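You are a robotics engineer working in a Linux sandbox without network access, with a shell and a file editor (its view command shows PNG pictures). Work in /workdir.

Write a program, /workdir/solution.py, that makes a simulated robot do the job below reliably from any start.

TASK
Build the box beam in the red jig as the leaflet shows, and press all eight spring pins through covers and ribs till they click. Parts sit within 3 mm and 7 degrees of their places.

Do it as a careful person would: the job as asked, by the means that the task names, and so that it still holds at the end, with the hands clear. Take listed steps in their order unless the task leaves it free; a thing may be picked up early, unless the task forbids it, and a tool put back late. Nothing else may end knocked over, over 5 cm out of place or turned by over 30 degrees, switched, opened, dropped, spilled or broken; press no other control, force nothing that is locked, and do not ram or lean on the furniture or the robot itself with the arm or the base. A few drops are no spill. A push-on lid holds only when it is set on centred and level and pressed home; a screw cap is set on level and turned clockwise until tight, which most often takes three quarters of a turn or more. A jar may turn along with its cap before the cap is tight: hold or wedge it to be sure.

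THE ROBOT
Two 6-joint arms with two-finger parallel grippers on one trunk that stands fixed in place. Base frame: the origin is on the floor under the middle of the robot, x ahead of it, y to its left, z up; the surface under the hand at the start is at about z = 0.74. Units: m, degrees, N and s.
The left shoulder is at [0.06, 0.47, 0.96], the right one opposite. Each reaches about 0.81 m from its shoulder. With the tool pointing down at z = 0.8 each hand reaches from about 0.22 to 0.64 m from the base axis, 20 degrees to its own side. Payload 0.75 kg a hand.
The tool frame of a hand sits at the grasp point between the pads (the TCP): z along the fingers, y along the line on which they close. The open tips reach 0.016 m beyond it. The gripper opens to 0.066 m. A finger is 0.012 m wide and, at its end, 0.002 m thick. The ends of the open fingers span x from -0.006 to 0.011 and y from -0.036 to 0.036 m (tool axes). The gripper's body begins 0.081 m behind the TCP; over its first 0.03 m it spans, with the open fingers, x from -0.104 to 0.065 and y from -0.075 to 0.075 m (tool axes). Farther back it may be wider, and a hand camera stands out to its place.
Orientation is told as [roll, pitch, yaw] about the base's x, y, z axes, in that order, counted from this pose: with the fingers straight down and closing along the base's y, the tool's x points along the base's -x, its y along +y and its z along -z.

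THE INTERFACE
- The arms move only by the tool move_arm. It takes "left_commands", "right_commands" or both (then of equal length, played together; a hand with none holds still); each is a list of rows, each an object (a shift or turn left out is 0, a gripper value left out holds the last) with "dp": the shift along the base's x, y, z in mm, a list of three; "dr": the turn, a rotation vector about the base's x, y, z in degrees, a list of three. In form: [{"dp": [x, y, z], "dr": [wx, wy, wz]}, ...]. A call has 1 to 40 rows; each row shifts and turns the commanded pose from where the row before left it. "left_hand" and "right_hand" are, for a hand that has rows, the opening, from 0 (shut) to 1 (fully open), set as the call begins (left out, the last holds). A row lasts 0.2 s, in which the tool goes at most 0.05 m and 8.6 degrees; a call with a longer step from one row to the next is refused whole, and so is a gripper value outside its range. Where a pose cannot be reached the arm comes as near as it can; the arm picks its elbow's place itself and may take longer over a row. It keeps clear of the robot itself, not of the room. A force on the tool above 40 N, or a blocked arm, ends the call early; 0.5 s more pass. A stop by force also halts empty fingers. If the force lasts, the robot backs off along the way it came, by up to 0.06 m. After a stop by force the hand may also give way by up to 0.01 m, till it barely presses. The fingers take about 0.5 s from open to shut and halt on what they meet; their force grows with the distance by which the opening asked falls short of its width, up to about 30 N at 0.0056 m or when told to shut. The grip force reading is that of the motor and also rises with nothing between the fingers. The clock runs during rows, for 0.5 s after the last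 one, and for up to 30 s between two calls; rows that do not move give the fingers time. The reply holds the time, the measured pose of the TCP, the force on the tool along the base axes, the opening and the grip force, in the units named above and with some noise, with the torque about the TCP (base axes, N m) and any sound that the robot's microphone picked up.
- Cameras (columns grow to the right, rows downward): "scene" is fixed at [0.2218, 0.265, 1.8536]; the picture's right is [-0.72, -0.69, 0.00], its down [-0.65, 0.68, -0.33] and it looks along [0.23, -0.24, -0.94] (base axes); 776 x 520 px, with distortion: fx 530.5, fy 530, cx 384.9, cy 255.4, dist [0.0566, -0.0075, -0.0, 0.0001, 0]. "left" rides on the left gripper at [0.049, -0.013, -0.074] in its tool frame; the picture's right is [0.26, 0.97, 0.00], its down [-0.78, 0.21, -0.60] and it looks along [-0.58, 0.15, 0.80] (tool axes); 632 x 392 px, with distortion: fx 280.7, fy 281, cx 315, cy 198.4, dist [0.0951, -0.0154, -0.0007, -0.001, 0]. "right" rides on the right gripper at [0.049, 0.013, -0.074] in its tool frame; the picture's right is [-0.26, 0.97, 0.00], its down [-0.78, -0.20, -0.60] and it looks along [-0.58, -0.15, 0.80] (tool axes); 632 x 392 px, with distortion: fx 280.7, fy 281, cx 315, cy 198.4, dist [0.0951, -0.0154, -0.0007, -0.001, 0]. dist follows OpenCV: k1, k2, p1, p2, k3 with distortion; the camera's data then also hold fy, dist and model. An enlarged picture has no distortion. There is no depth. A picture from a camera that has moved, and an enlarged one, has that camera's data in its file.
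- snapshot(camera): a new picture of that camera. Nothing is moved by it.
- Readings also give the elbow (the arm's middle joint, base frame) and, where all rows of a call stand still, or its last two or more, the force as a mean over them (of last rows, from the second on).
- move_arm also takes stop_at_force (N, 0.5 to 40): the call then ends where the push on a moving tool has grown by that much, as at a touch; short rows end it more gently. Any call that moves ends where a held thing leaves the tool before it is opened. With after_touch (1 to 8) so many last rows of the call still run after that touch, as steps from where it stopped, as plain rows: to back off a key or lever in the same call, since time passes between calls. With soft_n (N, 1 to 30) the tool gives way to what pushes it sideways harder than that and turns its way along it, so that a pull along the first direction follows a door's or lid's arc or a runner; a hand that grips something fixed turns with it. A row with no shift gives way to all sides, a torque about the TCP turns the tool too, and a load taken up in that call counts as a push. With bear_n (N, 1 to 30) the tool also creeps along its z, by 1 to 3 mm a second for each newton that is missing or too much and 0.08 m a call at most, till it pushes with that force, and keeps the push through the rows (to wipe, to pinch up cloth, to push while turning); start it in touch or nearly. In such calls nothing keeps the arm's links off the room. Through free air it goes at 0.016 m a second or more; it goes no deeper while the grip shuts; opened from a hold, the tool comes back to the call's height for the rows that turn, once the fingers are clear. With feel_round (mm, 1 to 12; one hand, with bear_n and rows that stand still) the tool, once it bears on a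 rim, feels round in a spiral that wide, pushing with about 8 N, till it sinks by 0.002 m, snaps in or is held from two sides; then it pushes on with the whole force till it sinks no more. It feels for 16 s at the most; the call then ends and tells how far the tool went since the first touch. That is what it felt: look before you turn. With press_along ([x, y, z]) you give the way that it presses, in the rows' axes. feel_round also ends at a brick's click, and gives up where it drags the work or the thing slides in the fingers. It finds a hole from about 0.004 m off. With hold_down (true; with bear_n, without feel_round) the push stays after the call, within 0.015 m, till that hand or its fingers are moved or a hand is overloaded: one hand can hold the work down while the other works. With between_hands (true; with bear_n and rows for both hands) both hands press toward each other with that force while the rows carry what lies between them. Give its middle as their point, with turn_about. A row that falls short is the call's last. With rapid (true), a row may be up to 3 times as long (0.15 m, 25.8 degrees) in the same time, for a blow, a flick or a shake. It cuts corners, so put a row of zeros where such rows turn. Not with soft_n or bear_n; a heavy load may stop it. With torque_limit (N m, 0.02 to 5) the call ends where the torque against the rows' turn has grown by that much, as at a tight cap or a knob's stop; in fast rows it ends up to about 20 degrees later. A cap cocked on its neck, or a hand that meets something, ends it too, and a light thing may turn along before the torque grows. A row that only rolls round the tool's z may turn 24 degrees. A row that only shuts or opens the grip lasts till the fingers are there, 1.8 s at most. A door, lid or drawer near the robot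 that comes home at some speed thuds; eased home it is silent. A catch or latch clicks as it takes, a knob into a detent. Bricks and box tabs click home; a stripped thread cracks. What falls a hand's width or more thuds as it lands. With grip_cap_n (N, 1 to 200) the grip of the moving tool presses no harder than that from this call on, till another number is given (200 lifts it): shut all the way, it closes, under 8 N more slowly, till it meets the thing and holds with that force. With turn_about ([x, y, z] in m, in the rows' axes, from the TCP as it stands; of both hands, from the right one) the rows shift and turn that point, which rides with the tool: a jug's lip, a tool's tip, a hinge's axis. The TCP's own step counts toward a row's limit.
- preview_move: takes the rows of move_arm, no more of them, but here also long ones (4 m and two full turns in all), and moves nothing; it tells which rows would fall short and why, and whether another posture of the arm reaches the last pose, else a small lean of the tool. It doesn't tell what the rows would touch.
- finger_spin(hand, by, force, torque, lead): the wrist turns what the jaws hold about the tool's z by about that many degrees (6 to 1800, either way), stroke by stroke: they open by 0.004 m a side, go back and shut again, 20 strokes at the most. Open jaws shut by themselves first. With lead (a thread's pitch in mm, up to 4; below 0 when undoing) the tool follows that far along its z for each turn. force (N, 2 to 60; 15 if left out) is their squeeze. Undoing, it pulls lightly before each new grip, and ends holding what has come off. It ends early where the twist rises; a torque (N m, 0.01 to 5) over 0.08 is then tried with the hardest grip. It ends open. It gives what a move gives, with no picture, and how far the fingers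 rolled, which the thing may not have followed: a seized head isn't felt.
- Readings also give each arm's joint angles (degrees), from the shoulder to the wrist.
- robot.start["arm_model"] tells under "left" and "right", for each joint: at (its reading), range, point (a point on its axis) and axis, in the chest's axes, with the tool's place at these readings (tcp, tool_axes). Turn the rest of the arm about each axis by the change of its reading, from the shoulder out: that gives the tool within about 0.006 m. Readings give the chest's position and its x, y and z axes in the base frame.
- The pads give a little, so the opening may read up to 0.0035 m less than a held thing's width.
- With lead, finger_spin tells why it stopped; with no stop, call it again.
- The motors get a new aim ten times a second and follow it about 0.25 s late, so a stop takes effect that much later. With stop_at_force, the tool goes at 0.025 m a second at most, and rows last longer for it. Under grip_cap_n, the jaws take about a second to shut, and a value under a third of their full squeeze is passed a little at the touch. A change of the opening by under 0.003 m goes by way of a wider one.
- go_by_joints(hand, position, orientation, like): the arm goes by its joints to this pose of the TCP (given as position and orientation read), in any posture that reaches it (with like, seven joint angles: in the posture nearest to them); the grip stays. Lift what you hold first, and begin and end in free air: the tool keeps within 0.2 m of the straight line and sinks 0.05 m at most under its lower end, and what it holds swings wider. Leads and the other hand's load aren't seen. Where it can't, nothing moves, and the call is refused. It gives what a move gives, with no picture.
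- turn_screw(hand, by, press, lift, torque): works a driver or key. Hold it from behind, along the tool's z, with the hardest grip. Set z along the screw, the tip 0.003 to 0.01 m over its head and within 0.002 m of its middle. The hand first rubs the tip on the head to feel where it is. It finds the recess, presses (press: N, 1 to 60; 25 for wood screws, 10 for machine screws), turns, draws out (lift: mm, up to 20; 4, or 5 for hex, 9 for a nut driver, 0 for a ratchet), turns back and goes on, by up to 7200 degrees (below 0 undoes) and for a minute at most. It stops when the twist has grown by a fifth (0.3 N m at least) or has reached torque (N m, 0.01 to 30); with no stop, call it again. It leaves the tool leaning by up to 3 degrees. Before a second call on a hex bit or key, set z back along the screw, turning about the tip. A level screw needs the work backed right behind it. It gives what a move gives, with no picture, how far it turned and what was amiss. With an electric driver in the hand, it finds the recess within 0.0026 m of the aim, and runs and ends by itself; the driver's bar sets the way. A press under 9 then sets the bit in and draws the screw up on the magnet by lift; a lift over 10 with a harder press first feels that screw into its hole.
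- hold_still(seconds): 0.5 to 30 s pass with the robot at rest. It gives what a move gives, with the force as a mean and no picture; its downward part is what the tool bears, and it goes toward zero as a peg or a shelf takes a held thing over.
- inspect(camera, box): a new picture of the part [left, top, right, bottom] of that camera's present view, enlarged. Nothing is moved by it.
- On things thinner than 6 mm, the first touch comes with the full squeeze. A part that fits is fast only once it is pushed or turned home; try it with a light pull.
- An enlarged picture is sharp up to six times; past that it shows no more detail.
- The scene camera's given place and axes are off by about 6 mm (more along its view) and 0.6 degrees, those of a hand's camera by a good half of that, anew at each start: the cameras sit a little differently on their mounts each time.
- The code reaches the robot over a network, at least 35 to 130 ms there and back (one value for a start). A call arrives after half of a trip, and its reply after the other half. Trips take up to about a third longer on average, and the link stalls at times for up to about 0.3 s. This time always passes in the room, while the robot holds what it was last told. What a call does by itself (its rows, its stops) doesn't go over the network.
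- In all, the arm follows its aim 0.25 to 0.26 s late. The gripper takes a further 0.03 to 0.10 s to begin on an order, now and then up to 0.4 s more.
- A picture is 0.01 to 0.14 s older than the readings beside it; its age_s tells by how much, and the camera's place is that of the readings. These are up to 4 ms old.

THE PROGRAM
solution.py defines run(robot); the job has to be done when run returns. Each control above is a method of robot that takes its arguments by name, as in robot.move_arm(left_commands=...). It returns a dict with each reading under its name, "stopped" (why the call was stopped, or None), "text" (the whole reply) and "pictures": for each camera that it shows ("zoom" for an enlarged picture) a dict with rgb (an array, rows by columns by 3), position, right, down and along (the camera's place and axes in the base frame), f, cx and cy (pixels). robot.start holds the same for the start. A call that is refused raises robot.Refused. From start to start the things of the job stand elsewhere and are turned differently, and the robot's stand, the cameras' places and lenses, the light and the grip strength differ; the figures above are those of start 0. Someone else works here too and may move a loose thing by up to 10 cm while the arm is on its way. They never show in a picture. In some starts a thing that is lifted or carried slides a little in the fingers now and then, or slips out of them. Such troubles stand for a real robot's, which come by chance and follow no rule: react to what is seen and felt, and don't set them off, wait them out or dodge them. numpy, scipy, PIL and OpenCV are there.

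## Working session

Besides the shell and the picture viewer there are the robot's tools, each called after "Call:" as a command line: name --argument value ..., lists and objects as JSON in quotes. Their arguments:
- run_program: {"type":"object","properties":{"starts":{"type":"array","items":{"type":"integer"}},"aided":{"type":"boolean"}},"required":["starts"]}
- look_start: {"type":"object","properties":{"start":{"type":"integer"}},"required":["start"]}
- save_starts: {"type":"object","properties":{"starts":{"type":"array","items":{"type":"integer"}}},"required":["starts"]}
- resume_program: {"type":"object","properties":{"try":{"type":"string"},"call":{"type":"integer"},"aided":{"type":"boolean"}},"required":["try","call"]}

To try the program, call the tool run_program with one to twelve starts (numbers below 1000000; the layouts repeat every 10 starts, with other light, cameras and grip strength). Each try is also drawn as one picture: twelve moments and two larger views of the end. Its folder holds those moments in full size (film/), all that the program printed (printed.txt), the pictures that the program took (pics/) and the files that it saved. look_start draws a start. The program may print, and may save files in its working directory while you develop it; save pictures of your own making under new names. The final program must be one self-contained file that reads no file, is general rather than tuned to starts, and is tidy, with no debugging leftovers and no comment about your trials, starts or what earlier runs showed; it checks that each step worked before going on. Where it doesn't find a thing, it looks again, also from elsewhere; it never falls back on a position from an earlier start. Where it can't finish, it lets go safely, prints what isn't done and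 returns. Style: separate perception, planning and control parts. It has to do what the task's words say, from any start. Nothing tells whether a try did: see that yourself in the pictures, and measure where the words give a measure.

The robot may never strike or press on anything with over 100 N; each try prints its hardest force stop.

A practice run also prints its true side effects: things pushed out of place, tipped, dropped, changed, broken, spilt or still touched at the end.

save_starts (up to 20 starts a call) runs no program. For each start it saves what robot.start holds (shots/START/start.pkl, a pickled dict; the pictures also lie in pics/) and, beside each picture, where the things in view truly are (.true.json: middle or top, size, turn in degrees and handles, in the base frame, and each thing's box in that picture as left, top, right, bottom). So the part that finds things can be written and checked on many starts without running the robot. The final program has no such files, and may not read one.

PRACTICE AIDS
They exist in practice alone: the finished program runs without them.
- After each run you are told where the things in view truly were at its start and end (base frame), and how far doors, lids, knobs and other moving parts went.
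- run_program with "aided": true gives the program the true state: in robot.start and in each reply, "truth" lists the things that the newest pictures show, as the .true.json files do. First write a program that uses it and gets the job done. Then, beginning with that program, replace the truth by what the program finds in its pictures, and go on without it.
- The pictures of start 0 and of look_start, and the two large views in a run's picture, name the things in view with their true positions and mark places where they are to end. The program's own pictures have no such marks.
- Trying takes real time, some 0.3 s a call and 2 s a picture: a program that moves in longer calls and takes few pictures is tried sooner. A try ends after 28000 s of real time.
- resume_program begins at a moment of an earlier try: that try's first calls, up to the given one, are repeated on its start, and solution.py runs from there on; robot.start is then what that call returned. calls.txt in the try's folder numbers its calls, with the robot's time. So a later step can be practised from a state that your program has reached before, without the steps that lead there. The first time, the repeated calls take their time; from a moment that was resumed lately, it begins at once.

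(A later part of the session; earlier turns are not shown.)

```bash
cd /workdir; sed -n 232,385p src/e_planning.py
```

```text
    RIB: [grasp for side in (1, -1) for points, closing, width in (([(0, 34), (0, 4)], X, 18), ([(-8, 19)], X, 2),
                                                                   ([(0, 19)], Z, 38), ([(3, 37), (3, 0.8)], Z, 2))
          for grasp in rough([((x, 17 * side, z), 1.5) for x, z in points], closing, side * Y, width, 6)],
    COVER: rough([((x, 0, 4), 1 + (x / 28) ** 2) for x in both_ways(15, 45)], Y, Z, 49, 4)
    + [grasp for side in (1, -1)
       for grasp in rough([((x, 19 * side, 1), 1 + (x / 28) ** 2) for x in both_ways(15, 45)], Z, side * Y, 2, 6)
       + rough([((54 * side, 0, 11), 3)], Y, side * X, 15, 8)],
}
SPARES = (20, 12, 7)
TWISTS = {
    RIB: [(skew, 0) for skew in both_ways(15, 30, 42, 52)],
    COVER: [(skew, 0) for skew in both_ways(12, 24, 36, 46)],
    PIN: [(skew, roll) for roll in both_ways(14, 26, 36) for skew in both_ways(12, 24, 36, 48, 58)
          if abs(skew) < 30 or not roll],
}


class Reach:
    """What each grasp of a part costs one arm at each of some poses. Crowding is looked into only when asked.

    With twists there is one pose, and the hand comes skewed about the upright and rolled about the part's z axis
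    by each of these pairs of angles; the closing fingers then turn the part square.
    """

    def __init__(self, model, kind, grasps, poses, room, spares, lift=HOVER * Z, twists=((0, 0),), held=False):
        self.model, self.kind, self.grasps, self.room, self.spares, self.held = model, kind, grasps, room, spares, held
        self.poses, self.twists = np.repeat(poses, len(twists), 0), np.tile(twists, (len(poses), 1))
        self.tools = self.poses[:, None] @ np.array([grasp.tool for grasp in grasps])
        pivots = carry(poses[0], [grasp.point for grasp in grasps])
        for place in np.flatnonzero(self.twists.any(1)):
            rotation = about_z(self.twists[place, 0]) @ turn(self.twists[place, 1] * poses[0][:3, 2])
            self.tools[place, :, :3] = rotation @ self.tools[place, :, :3]
            self.tools[place, :, :3, 3] += pivots - pivots @ rotation.T
        lifted = pose(lift) @ self.tools
        self.cost = (model.strain(model.joints(self.tools)) + model.strain(model.joints(lifted))) / 2
        self.cost += ((self.twists != 0) + (self.twists / [24, 15]) ** 2).sum(1, keepdims=True)
        self.cost[np.abs(self.twists).max(1, keepdims=True) > [grasp.twist for grasp in grasps]] = np.inf
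        self.cost += (np.maximum(np.degrees(np.arccos(-self.tools[..., 2, 2].clip(-1, 1))) - 52, 0) / 8) ** 2
        floor = TABLE - 2 - 3 * held - np.abs(self.twists[:, 1:]) / 25
        for width in {grasp.width for grasp in grasps}:
            corners = hand_shape(width, model.side).corners()
            lowest = (self.tools[..., 2, :3] @ corners.T).min(-1) + self.tools[..., 2, 3]
            self.cost[(lowest < floor) & [grasp.width == width for grasp in grasps]] = np.inf
        self.own, self.fine = np.array([grasp.cost for grasp in grasps]), np.array([grasp.fine for grasp in grasps])
        self.openings = {}

    def check(self, place, index):
        """Adds the cost of crowding and picks the opening; tells whether that had been done before."""
        if (place, index) in self.openings:
            return True
        own = Room([] if self.held else [(self.kind.shape, self.poses[place])])
        tool, choices = self.tools[place, index], []
        width, skewed, side = self.grasps[index].width, self.twists[place, 0] != 0, self.model.side
        for rank, spare in enumerate((18, 26, 38, 54) if skewed else self.spares):
            opening = min(width + spare, FULL_OPENING)
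            (hand, landed), least = hand_on_table(opening, side, tool), 5.0
            for above in (shifted(landed, rise * Z) for rise in (0, 10, 24)):
                least = min(least, self.room.clearance(hand, above, 5.0))
                if least < 0.2 or own.clearance(hand, above, 3.0) < (1.7 if skewed else 0.8):
                    break
            else:
                shutting = (self.room.clearance(*hand_on_table(part, side, tool), 1)
                            for part in np.arange(opening - 8, width, -8))
                if landed[2, 3] < tool[2, 3] + 9 and all(clearance > 0 for clearance in shutting):
                    choices.append((0.3 * rank + ((5 - least) / 3) ** 2, opening))
                    if least >= 5:
                        break
        if choices and skewed:
            squared = tool @ inverse(self.grasps[index].tool)
            choices = choices if self.room.clearance(self.kind.shape, squared, 1.0) > 0 else []
        crowding, self.openings[place, index] = min(choices, default=(np.inf, None))
        self.cost[place, index] += crowding
        return False

    def check_best(self, index):
        return self.check(self.cost[:, index].argmin(), index)

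    def easiest(self, limit=np.inf):
        """The cheapest grasp that has room, and its cost; that is infinite if none stays under the limit."""
        while True:
            total = self.cost.min(0) + self.own
            index = total.argmin()
            if not total[index] < limit:
                return index, np.inf
            if self.check_best(index):
                return index, total[index]


def takings(models, kind, at, room, failures=0, twisted=True):
    """For each arm, the ways to take a part up from where it lies. Each failure brings other ways to the fore."""
    grasps = GRASPS[kind] + ROUGH_GRASPS.get(kind, []) + ([] if kind.lies_flat(at) else SIDE_GRASPS.get(kind, []))
    grasps = [grasp for grasp in grasps if at[2, :3] @ grasp.tool[:3, 2] < -0.35] or grasps
    twists = TWISTS[kind] if twisted and kind in TWISTS else [(0, 0)]
    sources = [Reach(model, kind, grasps, [at], room, SPARES, twists=twists) for model in models]
    for source in sources * (failures > 1):
        source.cost += 3 * np.random.default_rng(failures).random(len(source.grasps))
    for source in sources * (kind is CHANNEL):
        loads = [source.model.linkage.loads(q, kind.weight)[1] for q in source.model.joints(source.tools[0])]
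        source.cost += (np.maximum(np.array(loads) + 0.6 - SHOULDER_STRENGTH, 0) / 0.6) ** 2
    return sources


def taking_cost(models, kind, at, room, limit=np.inf):
    return min(source.easiest(limit)[1] for source in takings(models, kind, at, room))


class Move:
    """One carry of a part: who takes it and how, and whether it goes to its goal, the table or the other hand."""

    def __init__(self, cost, source, index, destination, final=False, taker=None):
        place, grasp = source.cost[:, index].argmin(), source.grasps[index]
        self.cost, self.side = cost, source.model.side
        self.twist, self.taking_cost = source.twists[place], source.cost[place, index]
        self.grasp = Grasp(grasp.tool, grasp.point, grasp.width, 0, grasp.fine and abs(self.twist[1]) < 20, grasp.twist)
        self.approach = inverse(source.poses[place]) @ source.tools[place, index]
        self.opening = source.openings[place, index]
        self.destination, self.final, self.taker = destination, final, taker

    def rank(self):
        return self.cost - 2.5 * self.final

    def still_fits(self, model, kind, at, room):
        """Whether the grasp is about as good with the part in this pose; the opening is picked anew."""
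        reach = Reach(model, kind, [self.grasp], [at], room, SPARES, twists=[self.twist])
        reach.check(0, 0)
        self.opening = reach.openings[0, 0]
        return reach.cost[0, 0] < self.taking_cost + 2.5


def direct_move(source, goal):
    """Takes the part to its goal in the grasp in which it is picked up; the goal has the source's grasps."""
    while True:
        twists = source.twists[source.cost.argmin(0)]
        total = source.cost.min(0) + goal.cost.min(0) + source.own + 3 * twists.any(1)
        total[~source.fine | (np.abs(twists[:, 1]) > 20)] = np.inf
        index = total.argmin()
        if not np.isfinite(total[index]):
            return None
        if source.check_best(index) and goal.check_best(index):
            return Move(total[index], source, index, goal.poses[goal.cost[:, index].argmin()], final=True)


def staged_move(source, put, take, goal, spot_costs, limit):
    """Sets the part down where an arm can take it again in a grasp that suits the goal."""
    while True:
        first, second = source.cost.min(0) + source.own / 2 + put.cost, take.cost + goal.cost.min(0) + goal.own
        total = first.min(1) + second.min(1) + spot_costs
        spot = total.argmin()
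        if not total[spot] < limit:
            return None
        one, two = first[spot].argmin(), second[spot].argmin()
        if source.check_best(one) and goal.check_best(two) and put.check(spot, one) and take.check(spot, two):
            return Move(total[spot], source, one, put.poses[spot])
```

```bash
cd /workdir; cat src/i_job.py; cat dev/t6.py; cat dev/t2.py; cat dev/t_117.py; cat dev/t_117b.py
```

```text
# ======================================================================================
# THE JOB
# ======================================================================================

GOALS = ([Goal(CHANNEL, np.eye(4), 13)]
         + [Goal(RIB, level_pose((x, 0, 2), yaw), 44) for x, yaw in ((33, 0), (95, 180), (-33, 180), (-95, 0))]
         + [Goal(BAFFLE, pose((x, 0, 2)), 44) for x in (128, 0, -128)]
         + [Goal(COVER, pose((x, 0, 40)), 28) for x in (64, -64)]
         + [Goal(PIN, pose((half * x, y, 30.3)), 11.7) for half in (1, -1) for y in (-16.5, 16.5) for x in (94, 34)])
STEPS_PER_GOAL, SETBACKS_PER_GOAL = 70, 14


class Job:
    """Fills the goals in the leaflet's order. Each step is chosen afresh from what is known of the bench."""

    def __init__(self, robot):
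        self.bench = Bench(robot)
        self.hands, self.models = Hands(self.bench), [arm.model for arm in self.bench.arms]
        self.at_hand = None

    def open_goals(self):
        return GOALS[len(self.bench.of(None, "set")):]

    def channel(self):
        """The channel's pose in the jig, which leaves it a little play."""
        seat = shifted(self.bench.of(JIG)[0].at, 10 * Z)
        for placed in self.bench.of(CHANNEL, "set"):
            at = max((placed.at @ twin for twin in CHANNEL.twins), key=lambda at: at[:3, 0] @ seat[:3, 0])
            return nudged(seat, np.clip(gap(seat, at), -CHANNEL_PLAY, CHANNEL_PLAY))
        return seat

    def goals_before(self, thing):
        return list(itertools.takewhile(lambda goal: goal.kind is not thing.kind, self.open_goals()))

    def planner(self, thing):
        earlier = self.goals_before(thing)
        return Planner(self.models, self.open_goals()[len(earlier)], earlier, self.channel(),
                       self.bench.obstacles(thing), self.bench.table_edge)

    def must_move(self, thing):
        """Whether a part whose turn hasn't come is in the way, or would be hard to get at once the beam has grown."""
        bench, channel = self.bench, self.channel()
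        shape, at = self.open_goals()[0].filled(channel)
        if thing.state == "perched" or Room([(thing.kind.shape, thing.at)]).clearance(shape, at, 2) < 2:
            return True
        built = [(other.kind.shape, other.at) for other in bench.of(None, "fixed", "set")]
        later = Room(built + [goal.filled(channel) for goal in self.goals_before(thing)])
        if thing.kind is BAFFLE or thing.failures + thing.pushes > 9:
            return False
        cost = taking_cost(self.models, thing.kind, thing.at, later, HARD_TAKING)
        if EASY_TAKING < cost <= HARD_TAKING:
            return taking_cost(self.models, thing.kind, thing.at, bench.room(thing), cost) < cost - 2
        return cost > HARD_TAKING

    def take(self, things):
        """Picks up the easiest of these parts, or pushes it free if that is hard or has failed. Else gives False."""
        moves = [(self.planner(thing).from_table(thing.at, thing.failures), thing) for thing in things]
        moves.sort(key=lambda pair: pair[0].rank() + 2 * pair[1].failures if pair[0] else 99 + pair[1].failures)
        for move, thing in moves:
            self.at_hand = thing
            cost = move.taking_cost if move and thing.failures % 4 < 3 else np.inf
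            hard = cost > EASY_TAKING if thing.state == "loose" and thing.pushes < 3 else np.isinf(cost)
            push = hard and freeing_push(self.models, thing.kind, thing.at, self.bench.room(thing),
                                         self.bench.table_edge, thing.failures % 3 + max(thing.pushes - 3, 0))
            if push and push.cost() + 2 < cost:
                self.hands.push(thing, push)
            elif move:
                self.hands.pick_up(thing, move)
            if push or move:
                return True
        return False

    def deliver(self, arm):
        """Takes a held part to its goal, to the other hand, or to a better place on the table."""
        thing = self.at_hand = arm.load
        planner = self.planner(thing)
        move = planner.from_hand(arm.model, thing.held_grasp())
        if move is None:
            self.hands.discard(arm)
            self.bench.survey()
        elif move.final:
            self.hands.build_in(arm, planner.goal, move.destination)
        elif move.taker:
            self.hands.hand_over(arm, move)
        else:
            self.hands.set_down(arm, move.destination)

    def advance(self):
        """Takes the next step toward the first open goal."""
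        bench, goal = self.bench, self.open_goals()[0]
        home = goal.poses(self.channel())[0]
        for arm in bench.arms:
            if arm.load:
                return self.deliver(arm)
        for thing in bench.of(PIN, "perched"):
            if goal.kind is PIN and (sunk(thing.at, home) or stands_in_hole(thing.at, home) and thing.failures % 4 < 3):
                self.at_hand = thing
                return self.hands.press_home(thing, home)
        for thing in bench.of(None, "perched", "loose"):
            if thing.kind is not goal.kind and self.must_move(thing) and self.take([thing]):
                return
        things = bench.of(goal.kind, "perched") or bench.of(goal.kind, "loose")
        if not things:
            raise Setback(f"no {goal.kind.name} is to be seen")
        if not self.take(things):
            for thing in things:
                bench.refute(thing)
            raise Setback(f"no hand gets at the {goal.kind.name}")

    def recover(self):
        """After a setback: gets the hands clear, and looks over the table again unless a part is still held.

        A part that keeps failing to go in is put aside if another is missing, which may lie in its way.
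        """
        if self.at_hand:
            self.at_hand.failures += 1
        for arm in self.bench.arms:
            if not arm.parked:
                self.hands.back_off(arm)
            if arm.load and arm.load.failures % 3 == 2 and self.bench.of(None, "lost"):
                self.hands.discard(arm)
        if not self.bench.of(None, "held"):
            self.bench.survey()

    def fill(self, goal):
        """Works at a goal; tells whether it got filled."""
        step, setbacks = self.advance, 0
        for _ in range(STEPS_PER_GOAL):
            try:
                step()
                step = self.advance
            except (Setback, ValueError, cv2.error) as setback:
                print(setback)
                step, setbacks = self.recover, setbacks + 1
            if goal not in self.open_goals() or setbacks > SETBACKS_PER_GOAL:
                break
        return goal not in self.open_goals()

    def leave(self):
        """Lays down whatever is held, and takes the hands away."""
        for _ in range(3):
            try:
                for arm in self.bench.arms:
                    if arm.load:
                        self.hands.back_off(arm)
                    if arm.load:
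                        self.hands.discard(arm)
                return self.bench.park(*self.bench.arms)
            except Setback as setback:
                print(setback)


def run(robot):
    job = Job(robot)
    try:
        job.bench.take_stock()
        for goal in GOALS:
            if not job.fill(goal):
                break
    except Setback as setback:
        print(setback)
    job.leave()
    missing = [goal.kind.name for goal in job.open_goals()]
    print("Not done: " + ", ".join(missing) if missing else "The beam is built and all eight pins are home.")
KEEP[0]=True
def forced(job,th,want):
    best=None; grasps=fan([((0,0,want[2]),0)],Y,-X,12,5.4,twist=58)
    grasps=[g for g in grasps if th.at[2,:3]@g.tool[:3,2]<-0.35]
    tw=sorted({(a*want[0],c*want[1]) for a in (1,-1) for c in (1,-1)})
    for model in job.models:
        s=Reach(model,PIN,grasps,[th.at],job.bench.room(th),SPARES,twists=tw)
        s.cost[s.tools[...,2,2]<-np.cos(np.radians(44))]=np.inf
        i,c=s.easiest(25)
        if np.isfinite(c) and (best is None or c<best.cost): best=Move(c,s,i,None)
    return best
LOG=[]
def close_on(self,arm,thing,grasp,any_hold=False):
    opening,in_hand=arm.opening,inverse(arm.tool)@thing.at
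    arm.grip(0,2.5); LOG.append(round(arm.width,1))
    if arm.width>15:
        arm.grip(0,2.5); LOG.append(round(arm.width,1))
    if not 10.3<arm.width<15:
        arm.grip(opening); raise Setback('stall')
    arm.grip(0); LOG.append(round(arm.width,1))
    closing, pinched = in_hand[:3, :3] @ grasp.tool[:3, 1], carry(in_hand, grasp.point)
    square = turn(unit(np.cross(closing, Y)) * angle_between(closing, Y))
    arm.hold(thing, pose(pinched * [1, 0, 1], square) @ shifted(in_hand, -pinched), grasp)
Hands.close_on=close_on
def run(robot):
    SPY[0]=spy=Spy(robot); start=int(os.getcwd().split('start')[-1])
    try:
        job=Job(spy); b=job.bench; b.take_stock(); QUIET[0]=False; b.search=lambda:None
        wants=[(48,0,20),(36,14,23),(36,0,20),(36,0,29),(48,0,32),(36,14,20)]
        k=(start//10)%2
        pins=sorted(b.of(PIN),key=lambda t:-t.at[0,3])
        for th in (pins*8):
            if spy.n>260: break
            if th.state!='loose' or not PIN.lies_flat(th.at) or b.room(th).clearance(PIN.shape,th.at,15)<15 or th.at[0,3]<300: continue
            for j in range(6):
                want=wants[(k+j)%6]; m=forced(job,th,want)
                if m: break
            else: continue
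            k+=1; was=th.at; arm=b.arms[m.side=='right']; n0=spy.n; LOG.clear()
            try:
                for _ in range(2):
                    job.hands.pick_up(th,m); was0=th.haunts[0] if th.haunts else was
                    if arm.load: break
                    m=forced(job,th,want)
                    if not m: break
                if not arm.load: continue
                print('TRIAL',want,n0,f1(PIN.middle(was)),tilt(arm.tool),'cost %.1f'%m.cost,'OK',LOG,'pinched',f1(carry(inverse(th.in_hand),FINGERTIPS-6*Z)))
                d=PIN.tidy(shifted(th.at,-HOVER*Z)); d=shifted(d,(TABLE-carry(d,PIN.shape.corners())[:,2].min())*Z)
                if PIN.middle(d)[0]>740: d=shifted(d,[-50,30,0])
                d=d@inverse(PIN.tidy(th.at))@th.at
                for _ in range(2):
                    if arm.load: job.hands.set_down(arm,d)
                th.at=PIN.tidy(th.at)
                b.recognise(arm.look(),th)
            except Setback as e:
                for _ in range(3):
                    try:
                        job.at_hand=None; job.recover()
                        if arm.load: job.hands.discard(arm); b.survey()
                        break
                    except Setback: pass
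                print('TRIAL',want,n0,f1(PIN.middle(was)),'FAIL',str(e)[:70],LOG,th.state,'moved %.0f turned %.0f'%(PIN.apart(th.at,was),PIN.twist(th.at,was)))
    except Exception: traceback.print_exc(file=sys.stdout)
    finally: print('\n'*3000)
SETBACKS_PER_GOAL=7; KEEP[0]=True
def run(robot):
    SPY[0]=spy=Spy(robot); t0=time.time()
    try:
        job,k0=resumed(robot) or (None,0)
        if job is None:
            job=Job(spy); job.bench.take_stock(); print(' '.join('%s%s%s'%(t.kind.name[:3],t.kind.middle(t.at).round().astype(int),'LOST' if t.state=='lost' else '') for t in job.bench.things)); checkpoint(job,0)
        QUIET[0]=False
        for k in range(k0,18):
            if not job.fill(GOALS[k]): break
            checkpoint(job,k+1)
        job.leave()
        print('RESULT',18-len(job.open_goals()),'calls',spy.n,'real %.0f'%(time.time()-t0))
    except Exception: traceback.print_exc(file=sys.stdout)
    finally: print('\n'*3000)
from lean import *
import ck as _ck, vis
vis.fit_shape=_ck._fit; vis.likeliest_fit=_ck._lik
for run in ('050_start117','049_start107','047_start97'):
  job=ck(run+'/'+sorted((p.split('/')[-1] for p in glob.glob('/workdir/runs/%s/ck_*'%run)),key=lambda p:int(p[3:-4]))[0]); b=job.bench
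  th=max(b.of(PIN),key=lambda t:t.at[0,3]); room=b.room(th); at=th.at; m=job.models[1]
  print(run,f1(PIN.middle(at)),f1(100*at[:3,2]),m.linkage.upper,m.linkage.fore,m.linkage.hand,f1(m.errors))
  print('taking',taking_cost(job.models,PIN,at,room))
  for contact,way,outcome in push_options(job.models,PIN,at,room,b.table_edge):
    print(f1(contact),f1(way),f1(PIN.middle(outcome)),[('%.1f'%push_start(m,PIN,at,room,contact+h*Z,way)[0]) for h in (1.5,5,8)],'%.1f'%taking_cost(job.models,PIN,outcome,room))
  p=freeing_push(job.models,PIN,at,room,b.table_edge); print(p and (p.own,p.afterwards,p.way))
from lean import *
import ck as _ck, vis
vis.fit_shape=_ck._fit; vis.likeliest_fit=_ck._lik
job=ck('050_start117/ck_42.pkl'); b=job.bench
th=max(b.of(PIN),key=lambda t:t.at[0,3]); room=b.room(th); at=th.at; m=job.models[1]
if __name__=='__main__':
  s=takings(job.models,PIN,at,room)[1]
  for p,tw in enumerate(s.twists):
    pre=(s.cost[p]+s.own).min()
    if not np.isfinite(pre): continue
    for i in np.argsort(s.cost[p]+s.own)[:12]:
        if np.isfinite(s.cost[p,i]): s.check(p,i)
    i=(s.cost[p]+s.own).argmin(); q=m.joints(s.tools[p,i])
    print(tw,'%.1f -> %.1f'%(pre,s.cost[p,i]+s.own[i]),tilt(s.tools[p,i]),s.grasps[i].point,s.grasps[i].width,s.openings.get((p,i)),'bend %.0f wrist %.0f q4 %.0f'%(q[2]-m.linkage.crook,q[4],q[3]))
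  def moves(run):
    f=open('/workdir/runs/%s/moves.pkl'%run,'rb')
    while True:
        try: yield pickle.load(f)
        except EOFError: return
  for run,a,c in (('050_start103',722,728),('050_start111',706,712),('050_start104',720,726),('050_start117',46,53),('050_start103',690,700)):
    for mv in moves(run):
        if a<=mv['n']<=c: print(run,mv['n'],mv['who'],f1(mv['F']),f1(mv['aim']-mv['q']))
```

```bash
cd /workdir; cat src/f_arm.py; cat dev/tail.py; cat dev/ck.py
```

```text
# ======================================================================================
# CONTROL: the arms
# ======================================================================================


class Slack:
    """How far each joint trails its aim: a sag by gravity, and a play by friction. Learnt on the way."""

    def __init__(self):
        sag_per_load = [0, -0.217, -0.25, -0.4, -0.45, 0]
        play = [0.16, 0.35, 0.25, 0.12, 0.22, 0.12]
        play_per_load = [0, 0.095, 0.06, 0, 0, 0]
        self.terms = np.column_stack([sag_per_load, play, play_per_load, np.zeros(6), np.zeros(6)])
        self.doubts = np.array([np.diag([b, 0.15, d, 0.2, 0.05]) ** 2
                                for b, d in zip([0, .04, .08, .3, .3, 0], [0, .03, .05, .1, .1, 0])])

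    @staticmethod
    def _features(load, sense):
        return np.column_stack([load, sense, sense * np.abs(load), np.ones(6), sense])

    def lag(self, load, sense):
        return (self.terms * self._features(load, sense)).sum(1)

    def forget(self, distance):
        """Far from where they were learnt, the local terms count for less."""
        self.doubts[:, 3, 3] += min(distance / 200, 1) * 0.15 ** 2 + 0.01 ** 2
        self.doubts[:, 4, 4] += min(distance / 200, 1) * 0.05 ** 2 + 0.01 ** 2

    def learn(self, load, sense, lag, slid, noise):
        """A joint that slid shows its lag; one that stuck shows only that the lag is no smaller."""
        features = self._features(load, sense)
        surprise = lag - self.lag(load, sense)
        for joint in np.flatnonzero(slid | (surprise * sense > 0)):
            lever = self.doubts[joint] @ features[joint]
            gain = lever / (lever @ features[joint] + noise ** 2)
            self.terms[joint] += gain * surprise[joint]
            self.doubts[joint] -= np.outer(gain, lever)


class Setback(Exception):
    """A step did not work out; the message says what was seen or felt."""


class Arm:
    """Moves one arm to true poses, making up for its errors, its sag and its play."""

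    def __init__(self, robot, side):
        self.robot, self.side = robot, side
        self.model, self.slack = ArmModel(robot.start, side), Slack()
        self.linkage = self.model.linkage
        self.take(robot.start)
        self.command, self.aim, self.astray = self.read, self.q, True
        self.opening, self.load, self.parked, self.sounds = FULL_OPENING, None, False, []

    @property
    def tool(self):
        return self.model.tool(self.q)

    @property
    def width(self):
        return 1000 * float(self.reading("grip_width"))

    def holds_something(self):
        return self.width > EMPTY_WIDTH

    def reading(self, name):
        return np.array(self.reply[f"{self.side}_{name}"], float)

    @property
    def payload(self):
        return self.load.kind.weight if self.load else 0.0

    def loads(self, q):
        return self.linkage.loads(q, self.payload)

    def call(self, control, **arguments):
        """Calls one of the robot's controls, and notes what was heard."""
        try:
            reply = getattr(self.robot, control)(**arguments)
        except self.robot.Refused as refusal:
            self.command, self.aim, self.astray = self.read, self.q, True
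            raise Setback(f"{control} was refused: {refusal}") from refusal
        self.sounds += re.findall(r"\w+", " ".join(re.findall(r"heard:(.*)", reply["text"])))
        return reply

    def take(self, reply):
        self.reply, self.read = reply, read_pose(reply, self.side)
        self.q = self.linkage.blend(self.reading("joint angles")[USED_JOINTS], self.read)

    def look(self, box=None):
        """A picture of the hand's camera, placed by the arm's model, in which the fingers count as a screen."""
        if box is None:
            picture = self.call("snapshot", camera=self.side)["pictures"][self.side]
        else:
            picture = self.call("inspect", camera=self.side, box=box)["pictures"]["zoom"]
        self.read = told_camera(picture) @ self.model.told_fingers
        self.q = self.linkage.blend(self.q, self.read)
        view = View(picture, self.model.camera(self.q))
        view.screens = [(fingers_shape(self.width), self.tool)]
        return view

    def anchor(self):
        """Gives the robot an absolute command near the present pose, so that the commanded pose is known."""
        wanted = self.linkage.tool(self.q + self.slack.lag(self.loads(self.q), np.zeros(6)))
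        place = wanted[:3, 3].round()
        angles = Rotation.from_matrix(wanted[:3, :3] @ POINTING_DOWN).as_euler("xyz", degrees=True).round()
        self.take(self.call("go_by_joints", hand=self.side, position=(place / 1000).tolist(),
                            orientation=angles.tolist(), like=np.insert(self.q, 2, 0).round(1).tolist()))
        self.command = pose(place, Rotation.from_euler("xyz", angles, degrees=True).as_matrix() @ POINTING_DOWN)
        self.aim, self.astray = self.linkage.solve(self.command), False

    def send(self, commands, opening=None, **options):
        """Sends the commanded pose through these poses. The robot rounds each row's shift to tenths."""
        rows = []
        for command in commands:
            whole = gap(self.command, command)
            parts = int(max(np.linalg.norm(whole[:3]) / 48, np.linalg.norm(whole[3:]) / 8.3)) + 1
            for _ in range(parts):
                rows.append(np.r_[(whole[:3] / parts).round(1), (whole[3:] / parts).round(2)])
                self.command = nudged(self.command, rows[-1])
        if opening is not None and opening != self.opening:
            self.opening, options[f"{self.side}_hand"] = opening, min(opening / FULL_OPENING, 1.0)
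        self.aim, self.parked, before = self.linkage.solve(self.command), False, self.read
        for first in range(0, len(rows), 40):
            listed = [{"dp": row[:3].tolist(), "dr": row[3:].tolist()} for row in rows[first:first + 40]]
            self.take(self.call("move_arm", **{f"{self.side}_commands": listed}, **options))
            trouble = self.reply["stopped"] or ("out of reach" if "out of reach" in self.reply["text"] else None)
            if trouble:
                self.command, self.aim, self.astray = self.read, self.q, True
                raise Setback(f"the {self.side} arm's move ended early: {trouble}")
        self.slack.forget(np.linalg.norm(gap(before, self.read) * [1, 1, 1, 3, 3, 3]))

    def grip(self, opening, force=200):
        self.send([self.command], opening, grip_cap_n=force)

    def hold(self, thing, in_hand, grasp):
        self.load, thing.state, thing.in_hand, thing.grasp, thing.sighted = thing, "held", in_hand, grasp, False

    def carried(self, opening=None):
        """The hand and its load, each a (shape, pose in the tool's frame)."""
        hand = [(hand_shape(max(self.width, opening or 0) // 4 * 4 + 4, self.side), np.eye(4))]
        return hand + [(self.load.kind.shape, self.load.in_hand)] if self.load else hand

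    def travel(self, goal, room, opening=None):
        """Goes over the things to a tool pose."""
        if self.astray:
            self.anchor()
        self.sweep(plan_path(self.model, self.q, goal, self.carried(opening), room), opening=opening)

    def glide(self, *tools, **options):
        """Goes through tool poses along straight lines."""
        if np.linalg.norm(gap(tools[-1], self.model.tool(self.model.joints(tools[-1])))) > 3:
            raise Setback(f"the {self.side} arm doesn't reach there")
        legs = zip((self.tool,) + tools, tools)
        self.sweep([q for start, end in legs for q in straight(self.model, start, end, self.q)], **options)

    def miss(self, goal, point):
        """The way from a point of the tool to where it would be in the goal pose."""
        return carry(goal, point) - carry(self.tool, point)

    def height(self, goal, point):
        return -self.miss(goal, point)[2]

    def step_to(self, goal, point, height, free=True):
        """A fine step down, which takes a point of the tool to a height over its place in the goal pose.

        It draws the tool in only so far that the shoulder, whose play is wide, needn't turn back.
        """
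        shift = self.miss(goal, point) + height * Z
        shift[:2] *= 0.8 * (np.linalg.norm(shift[:2]) > 0.3)
        turn_per_shift = np.linalg.inv(self.linkage.jacobian(self.q))[1, :3]
        outward = unit(turn_per_shift * [1, 1, 0])
        forgone = np.clip(-(turn_per_shift @ shift) / (turn_per_shift @ outward), 0, max(-shift @ outward, 0))
        self.nudge(shift + forgone * outward, free)

    def lower(self, goal, point, heights, leeway, complaint):
        """Goes down by way of some heights over the goal pose, and complains if the tool stays behind twice."""
        for height in heights:
            for _ in range(2):
                self.step_to(goal, point, height, free=False)
                if self.height(goal, point) < height + leeway:
                    break
            else:
                raise Setback(f"{complaint}, {self.height(goal, point):.0f} mm short")

    def line_up(self, goal, point, height, within):
        """Comes down till a point of the tool is at a height over its place in the goal pose, and in line with it."""
        for _ in range(4):
            self.glide(shifted(goal, (height + 18) * Z), shifted(goal, (height + 9) * Z))
            self.step_to(goal, point, height + 4)
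            self.step_to(goal, point, height)
            if np.linalg.norm(self.miss(goal, point)[:2]) < within:
                break

    def press(self, force):
        """Pushes down with about this force (N), by aims that give each joint its share of it."""
        sinking = np.linalg.solve(self.linkage.jacobian(self.q), np.r_[-Z, 0, 0, 0])
        sense = np.clip(sinking / 0.04, -1, 1) * (force > 0)
        aim = self.q + self.slack.lag(self.linkage.loads(self.q, self.payload - force), sense)
        self.send([self.linkage.tool(step) for step in np.linspace(self.aim, aim, 4)[1:]])

    def park(self, room):
        """Swings the arm out to its side, clear of the work and of the scene camera's view."""
        if not self.parked:
            outward = 1 if self.side == "left" else -1
            place = self.linkage.shoulder + (70, 250 * outward, 60)
            self.travel(pose(place, about_z(75 * outward) @ POINTING_DOWN), room)
            self.parked = True

    def sweep(self, path, free=True, **options):
        """Takes the joints through the path's angles, to within a millimetre or two at the tool."""
        begin = passed = self.q
        aims, sense = [self.aim], np.zeros(6)
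        for q in self.model.spare_shoulder(self.q, path, self.payload):
            moving = np.abs(q - passed) > 0.03
            turned = moving & (np.sign(q - passed) != sense)
            sense, begin = np.where(turned, np.sign(q - passed), sense), np.where(turned, passed, begin)
            if turned.any():
                aims.append(np.where(moving, passed + self.slack.lag(self.loads(passed), sense), aims[-1]))
            aims.append(np.where(moving, q + self.slack.lag(self.loads(q), sense), aims[-1]))
            passed = np.where(moving, q, passed)
        self.send([self.linkage.tool(aim) for aim in paced(np.clip(aims, *self.linkage.limits.T))], **options)
        if free:
            self.slack.learn(self.loads(self.q), sense, self.aim - self.q, (self.q - begin) * sense > 0.2, 0.2)

    def nudge(self, shift, free=True, **options):
        """Shifts the tool finely. The command isn't turned, since small turns make the wrist jitter."""
        begin, start = self.q, self.linkage.tool(self.q)[:3, 3]
        shift = self.linkage.tool(self.model.joints(shifted(self.tool, shift)))[:3, 3] - start
        length = np.linalg.norm(shift)
        parts = [1 - rest / length for rest in (22, 12, 6, 2.2) if rest < length - 1.5] + [1]
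        q, aim, command, commands, sense = self.q, self.aim, self.command, [], np.zeros(6)
        for part in parts:
            load = self.loads(q)
            upper = np.maximum(self.slack.lag(load, np.ones(6)), aim - q)
            lower = np.minimum(self.slack.lag(load, -np.ones(6)), aim - q)
            moves, steers = self.linkage.jacobian(q)[:3], np.linalg.inv(self.linkage.jacobian(aim))[:, :3]
            wanted = start + part * shift - self.linkage.tool(q)[:3, 3]
            step = wanted.copy()
            for _ in range(40):
                lag = aim + steers @ step - q
                step += 0.6 * (wanted - moves @ (lag - np.clip(lag, lower, upper)))
                step = wanted + np.clip(step - wanted, [-5, -5, -22], [5, 5, 22])
            if part == 1 and np.linalg.norm(step) < 2:
                commands.append(shifted(command, step + 2.2 * Z))
            command = shifted(command, step)
            commands.append(command)
            aim = self.linkage.solve(command)
            slid = aim - q - np.clip(aim - q, lower, upper)
            turned = (np.abs(slid) > 0.01) & (np.sign(slid) != sense)
            sense, begin = np.where(turned, np.sign(slid), sense), np.where(turned, q, begin)
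            q = q + slid
        self.send(commands, **options)
        if free:
            sense = np.where(np.abs(self.q - begin) > 0.1, np.sign(self.q - begin), sense)
            self.slack.learn(self.loads(self.q), sense, self.aim - self.q, (self.q - begin) * sense > 0.1, 0.06)
# ---------------- development only ----------------
import pickle,time,traceback,sys,os,io
np.set_printoptions(precision=2,suppress=True,linewidth=170)
class Spy:
    def __init__(s,robot,n=0): s._r=robot; s.n=n; s.start=robot.start; s.Refused=robot.Refused; s.last=robot.start; s.truth=None
    def __getattr__(s,name):
        f=getattr(s._r,name)
        def call(**k):
            r=f(**k); s.n+=1; s.last=r if 'time' in r else s.last
            if r.get('truth'): s.truth=r['truth']
            extra=[l for l in r['text'].splitlines() if 'stops so far' not in l and any(w in l.lower() for w in ('heard','sound','click','thud','stop','short','felt','sank'))]
            if extra: print('   [%d] %s: %s'%(s.n,name,' / '.join(extra)[:400]))
            return r
        return call
G=globals(); SPY=[None]; QUIET=[True]; KEEP=[False]; VIEWS=[]
NAMED={k:v for k,v in G.items() if isinstance(v,(Kind,type))}
NAMED.update({k+'.shape':v.shape for k,v in list(NAMED.items()) if isinstance(v,Kind)}); NAMED.update({'goal%d'%i:g for i,g in enumerate(GOALS)})
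IDS={id(v):k for k,v in NAMED.items()}
class P(pickle.Pickler):
    def persistent_id(s,o): return 'robot' if o is SPY[0] else IDS.get(id(o))
class U(pickle.Unpickler):
    def persistent_load(s,k): return SPY[0] if k=='robot' else NAMED[k]
def checkpoint(job,k):
    for a in job.bench.arms: a.reply={x:v for x,v in a.reply.items() if x!='pictures'}
    P(open('ck_%d.pkl'%SPY[0].n,'wb')).dump((job,k)); print('=== checkpoint call %d (goal %s) t=%.0f cpu=%.0f'%(SPY[0].n,k,SPY[0].last['time'],time.process_time()))
def overlay(view,items,scale=1,img=None):
    im=cv2.resize(view.rgb[:,:,::-1],None,fx=scale,fy=scale,interpolation=cv2.INTER_CUBIC).copy() if img is None else img
    for shape,at,*rest in items:
        t=Trace(view,shape,at,rest[0] if rest else (),count=2000)
        if not len(t.points): continue
        px,n,_=t.linearise(at); off,st=t.match(px,n,1.5)
        for p,o,s in zip(px,off,st):
            c=(0,255,0) if s>0.3 and abs(o)<1.3 else (0,0,255)
            q=((p+0.5)*scale-0.5).round().astype(int); im[q[1],q[0]]=c
            if scale>1: im[q[1]:q[1]+2,q[0]:q[0]+2]=c
    return im
_fit=fit_shape; _lik=likeliest_fit; IM={}; HOLD=[]
def f1(v): return '['+' '.join('%.1f'%x for x in v)+']'
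def draw(view,shape,at,screens):
    n=SPY[0].n
    if view.size[0]<800:
        IM[n]=overlay(view,[(shape,at,screens)],2,IM.get(n)); cv2.imwrite('v%03d.jpg'%n,IM[n],[1,80])
        for m in [m for m in IM if m!=n]: del IM[m]
def keep(who,name,views,shape,guess,spread,screens,at):
    if KEEP[0]: P(open('fits.pkl','ab')).dump((SPY[0].n,who,name,[(cv2.imencode('.jpg',v.rgb,[1,97])[1],v.f,v.middle,v.camera,v.screens) for v in views],shape,guess,spread,screens,at))
def true_off(kind,at):
    T=[1000*np.array(t['centre']) for t in (SPY[0].truth or []) if kind.name in t['name'] and 'centre' in t]
    if not T: return ''
    d=min((kind.middle(at)-t for t in T),key=np.linalg.norm)
    return ' TRUE'+f1(d) if np.linalg.norm(d)<40 else ''
def likeliest_fit(views,kind,guess,spreads,screens=()):
    HOLD.clear(); fit=_lik(views,kind,guess,spreads,screens); who=sys._getframe(1).f_code.co_name
    print('   [%d] %s #%d %s d %s%s'%(SPY[0].n,who.replace('check_',''),HOLD.index(fit),' '.join('%.2f/%.2f'%(f.support,f.firmness) for f in HOLD),f1(gap(guess,fit.at)),true_off(kind,fit.at)))
    draw(views[-1],kind.shape,fit.at,screens); keep(who,kind.name,views,kind.shape,guess,spreads,screens,fit.at)
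    return fit
def fit_shape(views,shape,guess,spread,screens=(),tries=6):
    fit=_fit(views,shape,guess,spread,screens,tries); who=sys._getframe(1).f_code.co_name
    if who=='<genexpr>' or who=='<listcomp>': who=sys._getframe(2).f_code.co_name
    if who=='likeliest_fit': HOLD.append(fit)
    elif not QUIET[0] and who not in('best_resting_fit','leaning_fit','tumbled_fits'):
        name=IDS.get(id(shape),'beam').split('.')[0]
        print('   [%d] %s %.2f/%.2f n%d d %s%s'%(SPY[0].n,who,fit.support,fit.firmness,fit.points,f1(gap(guess,fit.at)),true_off(G[name],fit.at) if name in G else ''))
        draw(views[0],shape,fit.at,screens); keep(who,name,views,shape,guess,spread,screens,fit.at)
    return fit
def trace(cls,name,say):
    f=getattr(cls,name)
    def g(s,*a,**k):
        r=f(s,*a,**k)
        if not QUIET[0]: print(say(s,r,*a,**k))
        return r
    setattr(cls,name,g)
def before(cls,name,say):
    f=getattr(cls,name)
    def g(s,*a,**k):
        print(say(s,*a,**k)); return f(s,*a,**k)
    setattr(cls,name,g)
def tilt(t): return 't%.0f%s'%(angle_between(t[:3,2],-Z),'H' if t[2,0]>0 else 'L')
trace(Arm,'step_to',lambda s,r,goal,point,height,free=True,**k:'   [%d] step h%.0f %s rot %.1f'%(SPY[0].n,height,f1(-s.miss(goal,point)),np.linalg.norm(gap(goal,s.tool)[3:])))
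trace(Arm,'glide',lambda s,r,*t,**k:'   [%d] glide %s'%(SPY[0].n,f1(gap(t[-1],s.tool))))
trace(Arm,'grip',lambda s,r,o,*a:'   [%d] grip %s -> %.1f force %.1f'%(SPY[0].n,o,s.width,s.reading('grasp_force')))
before(Hands,'pick_up',lambda s,th,m:'PICK %s %s by %s %s o%s w%s sk%s cost %.1f final %s'%(th.kind.name,th.kind.middle(th.at).round(),m.side,tilt(th.at@m.approach),m.opening,m.grasp.width,m.twist,m.cost,m.final))
before(Hands,'set_down',lambda s,a,d:'SET DOWN %s %s'%(d[:3,3].round(),tilt(d@inverse(a.load.in_hand))))
before(Hands,'hand_over',lambda s,a,m:'HAND OVER %s %s %s'%(m.destination[:3,3].round(),tilt(m.destination@inverse(a.load.in_hand)),tilt(m.destination@m.taker.approach)))
before(Hands,'build_in',lambda s,a,g,d:'BUILD IN %s %s by %s %s bend %.0f'%(g.kind.name,g.in_channel[:3,3],a.side,tilt(d@inverse(a.load.in_hand)),a.model.joints(d@inverse(a.load.in_hand))[2]-a.linkage.crook))
_send=Arm.send
def send(s,commands,*a,**k):
    q0,aim0,c0=s.q.copy(),s.aim.copy(),s.command.copy()
    try: return _send(s,commands,*a,**k)
    finally:
        pickle.dump(dict(n=SPY[0].n,side=s.side,who=sys._getframe(1).f_code.co_name,q0=q0,aim0=aim0,c0=c0,commands=np.array(commands),c1=s.command,aim=s.aim,q=s.q,payload=s.payload,astray=s.astray,free=sys._getframe(1).f_locals.get('free',True),
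                         F=s.reading('ft_force'),M=s.reading('moment'),terms=s.slack.terms.copy(),raw=s.reading('joint angles')),open('moves.pkl','ab')) if KEEP[0] else 0
Arm.send=send
def resumed(robot):
    """resume_program: the checkpoint is named in /workdir/dev/resume.txt"""
    if robot.start['time']<1: return None
    path=open('/workdir/dev/resume.txt').read().strip(); SPY[0].n=int(path.split('_')[-1][:-4])
    return U(open(path,'rb')).load()
trace(Bench,'survey',lambda s,r:'SURVEY '+' '.join('%s%s%s'%(t.kind.name[:3],t.kind.middle(t.at).round().astype(int),'LOST' if t.state=='lost' else '') for t in s.things if t.state in('loose','lost')))
trace(Arm,'press',lambda s,r,f:'   [%d] press %d at %s F %s w %.1f'%(SPY[0].n,f,f1(s.tool[:3,3]),f1(s.reading('ft_force')),s.width))
before(Hands,'push',lambda s,th,p:'PUSH %s %s by %s %s way %s'%(th.kind.name,th.kind.middle(th.at).round(),p.side,tilt(th.at@p.approach),p.way.round()))
before(Hands,'discard',lambda s,a:'DISCARD %s'%a.load.kind.name)
before(Hands,'press_home',lambda s,th,d:'PRESS HOME %s'%f1(gap(d,th.at)))
trace(Bench,'look_at',lambda s,r,t,*a:'   [%d] look_at %s %s'%(SPY[0].n,t.round(),'none' if r is None else 'from %s'%(r.camera[:3,3]-t).round()))
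_search=Bench.search
def search(s):
    if s.of(None,'lost'): print('SEARCH',[t.kind.name for t in s.of(None,'lost')])
    return _search(s)
Bench.search=search
_setback=Setback.__init__
def sb(s,*a): print('!! [%d] %s'%(SPY[0].n,str(a[0])[:150])); _setback(s,*a)
Setback.__init__=sb
trace(Bench,'find_leaning',lambda s,r,v,th,*a:'   [%d] LEANING %s %s %s %s %s'%(SPY[0].n,th.kind.name,r,th.state,f1(th.kind.middle(th.at)),f1(th.at[2,:3])))
from vis import *
exec(open('/workdir/dev/tail.py').read())
SPY[0]=object()
def ck(path): return U(open('/workdir/runs/'+path,'rb')).load()[0]
def fits(run):
    f=open('/workdir/runs/%s/fits.pkl'%run,'rb'); out=[]
    while True:
        try: n,who,name,vs,shape,guess,spread,screens,at=U(f).load()
        except EOFError: return out
        views=[]
        for png,fo,mid,cam,scr in vs:
            v=View(dict(f=fo,cx=mid[0],cy=mid[1],rgb=cv2.imdecode(png,1)),cam); v.screens=scr; views.append(v)
        out.append(dict(n=n,who=who,name=name,view=v,views=views,shape=shape,guess=guess,spread=spread,screens=screens,at=at))
```

```bash
cd /workdir; grep -n "PIN" src/b_shapes.py; sed -n '/^def pin_shape/,/^def /p' src/b_shapes.py; cd dev; python3 t_picks.py pin 2>&1 | tail -40; cat t_picks.py
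```

```text
7:PIN_SHOULDER, PIN_COLLAR, PIN_LENGTH = 12.8, 38.5, 45.0
70:    return TurnedShape([(0, 0.7), (3.8, 2.1), (PIN_SHOULDER, 2.1), (PIN_SHOULDER, 6), (35.4, 6), (35.4, 7),
71:                        (PIN_COLLAR, 7), (PIN_COLLAR, 3.5), (PIN_LENGTH, 3.5)], rims=[0, 2, 3, 5, 6, 7, 8])
199:PIN_STAND = Kind("pin stand", stand_shape(78, 40.2, 16, (75, 37), [(18, 20), (54, 20)]), "white")
205:PIN = Kind("pin", pin_shape(), "orange", 8, 0.2, tipped(Y, 87.5), two_fold=False,
206:           body=TurnedShape([(PIN_SHOULDER, 6), (PIN_COLLAR, 6.3)], rims=[]))
def pin_shape():
    return TurnedShape([(0, 0.7), (3.8, 2.1), (PIN_SHOULDER, 2.1), (PIN_SHOULDER, 6), (35.4, 6), (35.4, 7),
                        (PIN_COLLAR, 7), (PIN_COLLAR, 3.5), (PIN_LENGTH, 3.5)], rims=[0, 2, 3, 5, 6, 7, 8])


def jig_blocks():
      the fingers shut to 16 mm on the pin 048_start80 510. 75. 754. t49L o32 ['19.0', '15.7'] h0 [0.3 -0.1 0.1] rot 0.2
      the pin is not where it was 049_start99 646. -61. 746. t37L o24 [] 
(0, 26, 12.0) 10 bad 1
      the fingers don't get down beside the pin, 13 040_start45 613. -67. 746. t38H o32 [] h10 [0.6 1.4 13.1] rot 0.3
(0, 26, 14.0) 3 bad 1
      the fingers don't get down beside the pin, 3  048_start80 574. 16. 801. t45L o34 [] h0 [0.8 0.3 3.1] rot 0.6
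(0, 36, 14.0) 1 bad 0
(12, 0, 12.0) 7 bad 1
      the fingers shut to 11 mm on the pin 043_start63 751. -327. 746. t40H o30 ['10.7'] h0 [1.4 -0.4 0.7] rot 1.4
(12, 0, 45.0) 2 bad 1
      the right arm's move ended early: stopped in  051_start217 787. -428. 746. t52L o63.0 [] h0 [0.4 1.1 1.6] rot 0.6
(12, 14, 12.0) 1 bad 0
(24, 0, 12.0) 11 bad 2
      the pin is not where it was 042_start62 630. -158. 746. t40H o30 [] 
      the fingers shut to 11 mm on the pin 043_start65 678. -134. 747. t50L o30 ['10.8'] h0 [-0.4 0.3 0.7] rot 0.3
(24, 0, 14.0) 1 bad 1
      the left arm's move ended early: stopped in r 048_start80 662. 54. 746. t49L o32 ['13.1', '12.6'] h24 [-1.7 -0.7 24.4] rot 1.3
(24, 0, 45.0) 3 bad 3
      the fingers shut to 36 mm on the pin 051_start207 742. -399. 746. t52L o63.0 ['36.0'] h0 [0.1 -0.5 0.6] rot 0.2
      the fingers shut to 23 mm on the pin 051_start217 372. -258. 746. t47L o63.0 ['23.2'] h0 [-0.4 -0.1 1.1] rot 0.5
      the fingers shut to 32 mm on the pin 051_start237 371. -260. 746. t47L o63.0 ['32.0'] h0 [0.5 0.2 1.2] rot 0.7
(24, 14, 12.0) 2 bad 0
(24, 14, 14.0) 1 bad 1
      the fingers shut to 12 mm on the pin 048_start80 655. 62. 747. t46L o32 ['11.6'] h0 [1.6 -1.7 4.1] rot 0.7
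(24, 26, 12.0) 7 bad 2
      the fingers shut to 3 mm on the pin 049_start107 793. -420. 746. t51L o30 ['3.2'] h1 [1.0 -0.6 4.0] rot 1.0
      the fingers shut to 0 mm on the pin 050_start117 786. -430. 746. t47L o30 ['0.0'] h1 [1.9 0.6 5.0] rot 1.1
(36, 0, 12.0) 18 bad 0
(36, 14, 12.0) 19 bad 2
      the right arm's move ended early: stopped in  052_start257 372. -258. 746. t45L o30 ['11.7', '11.2'] h0 [0.6 0.4 2.7] rot 0.8
      stall 052_start267 714. -306. 746. t46L o38 ['19.5', '16.2'] h1 [2.1 -0.7 3.2] rot 1.2
(48, 0, 12.0) 19 bad 3
      the right arm's move ended early: stopped in  051_start217 456. -154. 746. t45L o38 ['27.0'] h0 [0.6 0.0 -0.2] rot 0.2
      the right arm's move ended early: stopped in  051_start237 737. -401. 746. t45L o38 ['26.7', '26.7'] h0 [-0.0 -0.2 -0.0] rot 0.7
      stall 052_start257 316. -202. 746. t44L o50 ['27.3', '27.3'] h0 [0.6 0.2 0.6] rot 0.8
(58, 0, 12.0) 6 bad 4
      the fingers shut to 27 mm on the pin 051_start207 372. -258. 747. t45L o50 ['27.7', '27.4', '27.4', '27.1'] h0 [-0.1 -0.3 0.2] rot 0.5
      the right arm's move ended early: stopped in  051_start217 714. -305. 746. t45L o50 ['27.6', '27.0', '27.0'] h0 [1.5 0.6 0.8] rot 0.8
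      the fingers shut to 26 mm on the pin 051_start227 713. -305. 746. t45L o50 ['27.1', '27.1', '27.0', '26.5'] h0 [0.0 0.9 0.0] rot 0.7
      the right arm's move ended early: stopped in  051_start237 430. -227. 747. t45L o50 [] h0 [0.8 -0.0 0.0] rot 0.4
import glob,re,collections,sys
kind=sys.argv[1]
R=collections.defaultdict(list)
for f in sorted(glob.glob('/workdir/runs/0[4-9]*/printed.txt')):
    L=[re.sub(r'\[ +','[',re.sub(' +',' ',l.strip())) for l in open(f) if l.strip()]
    for i,l in enumerate(L):
        m=re.match(r'PICK %s \[(.*?)\] by (\w+) t(\d+)(\w) o([\d.]+) w([\d.]+) sk\[(-?\d+) (-?\d+)\] cost ([\d.]+)'%kind,l)
        if not m: continue
        res=None;grips=[];step=''
        for x in L[i+1:]:
            if x.startswith(('PICK','PUSH','SURVEY','===')): break
            if x.startswith(('SET DOWN','BUILD','HAND')): res='ok'; break
            if 'grip 0' in x: grips.append(x.split('-> ')[1].split()[0])
            if ' step ' in x: step=x.split('step ')[1]
            if x.startswith('!!'): res=x.split('] ',1)[1][:45]; break
        if res: R[abs(int(m[7])),abs(int(m[8])),float(m[6])].append((res,f.split('/')[3],m[1],'t'+m[3]+m[4],'o'+m[5],grips,step))
for k in sorted(R):
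    bad=[r for r in R[k] if r[0]!='ok']
    print(k,len(R[k]),'bad',len(bad))
    for r in bad: print('     ',*r)
```

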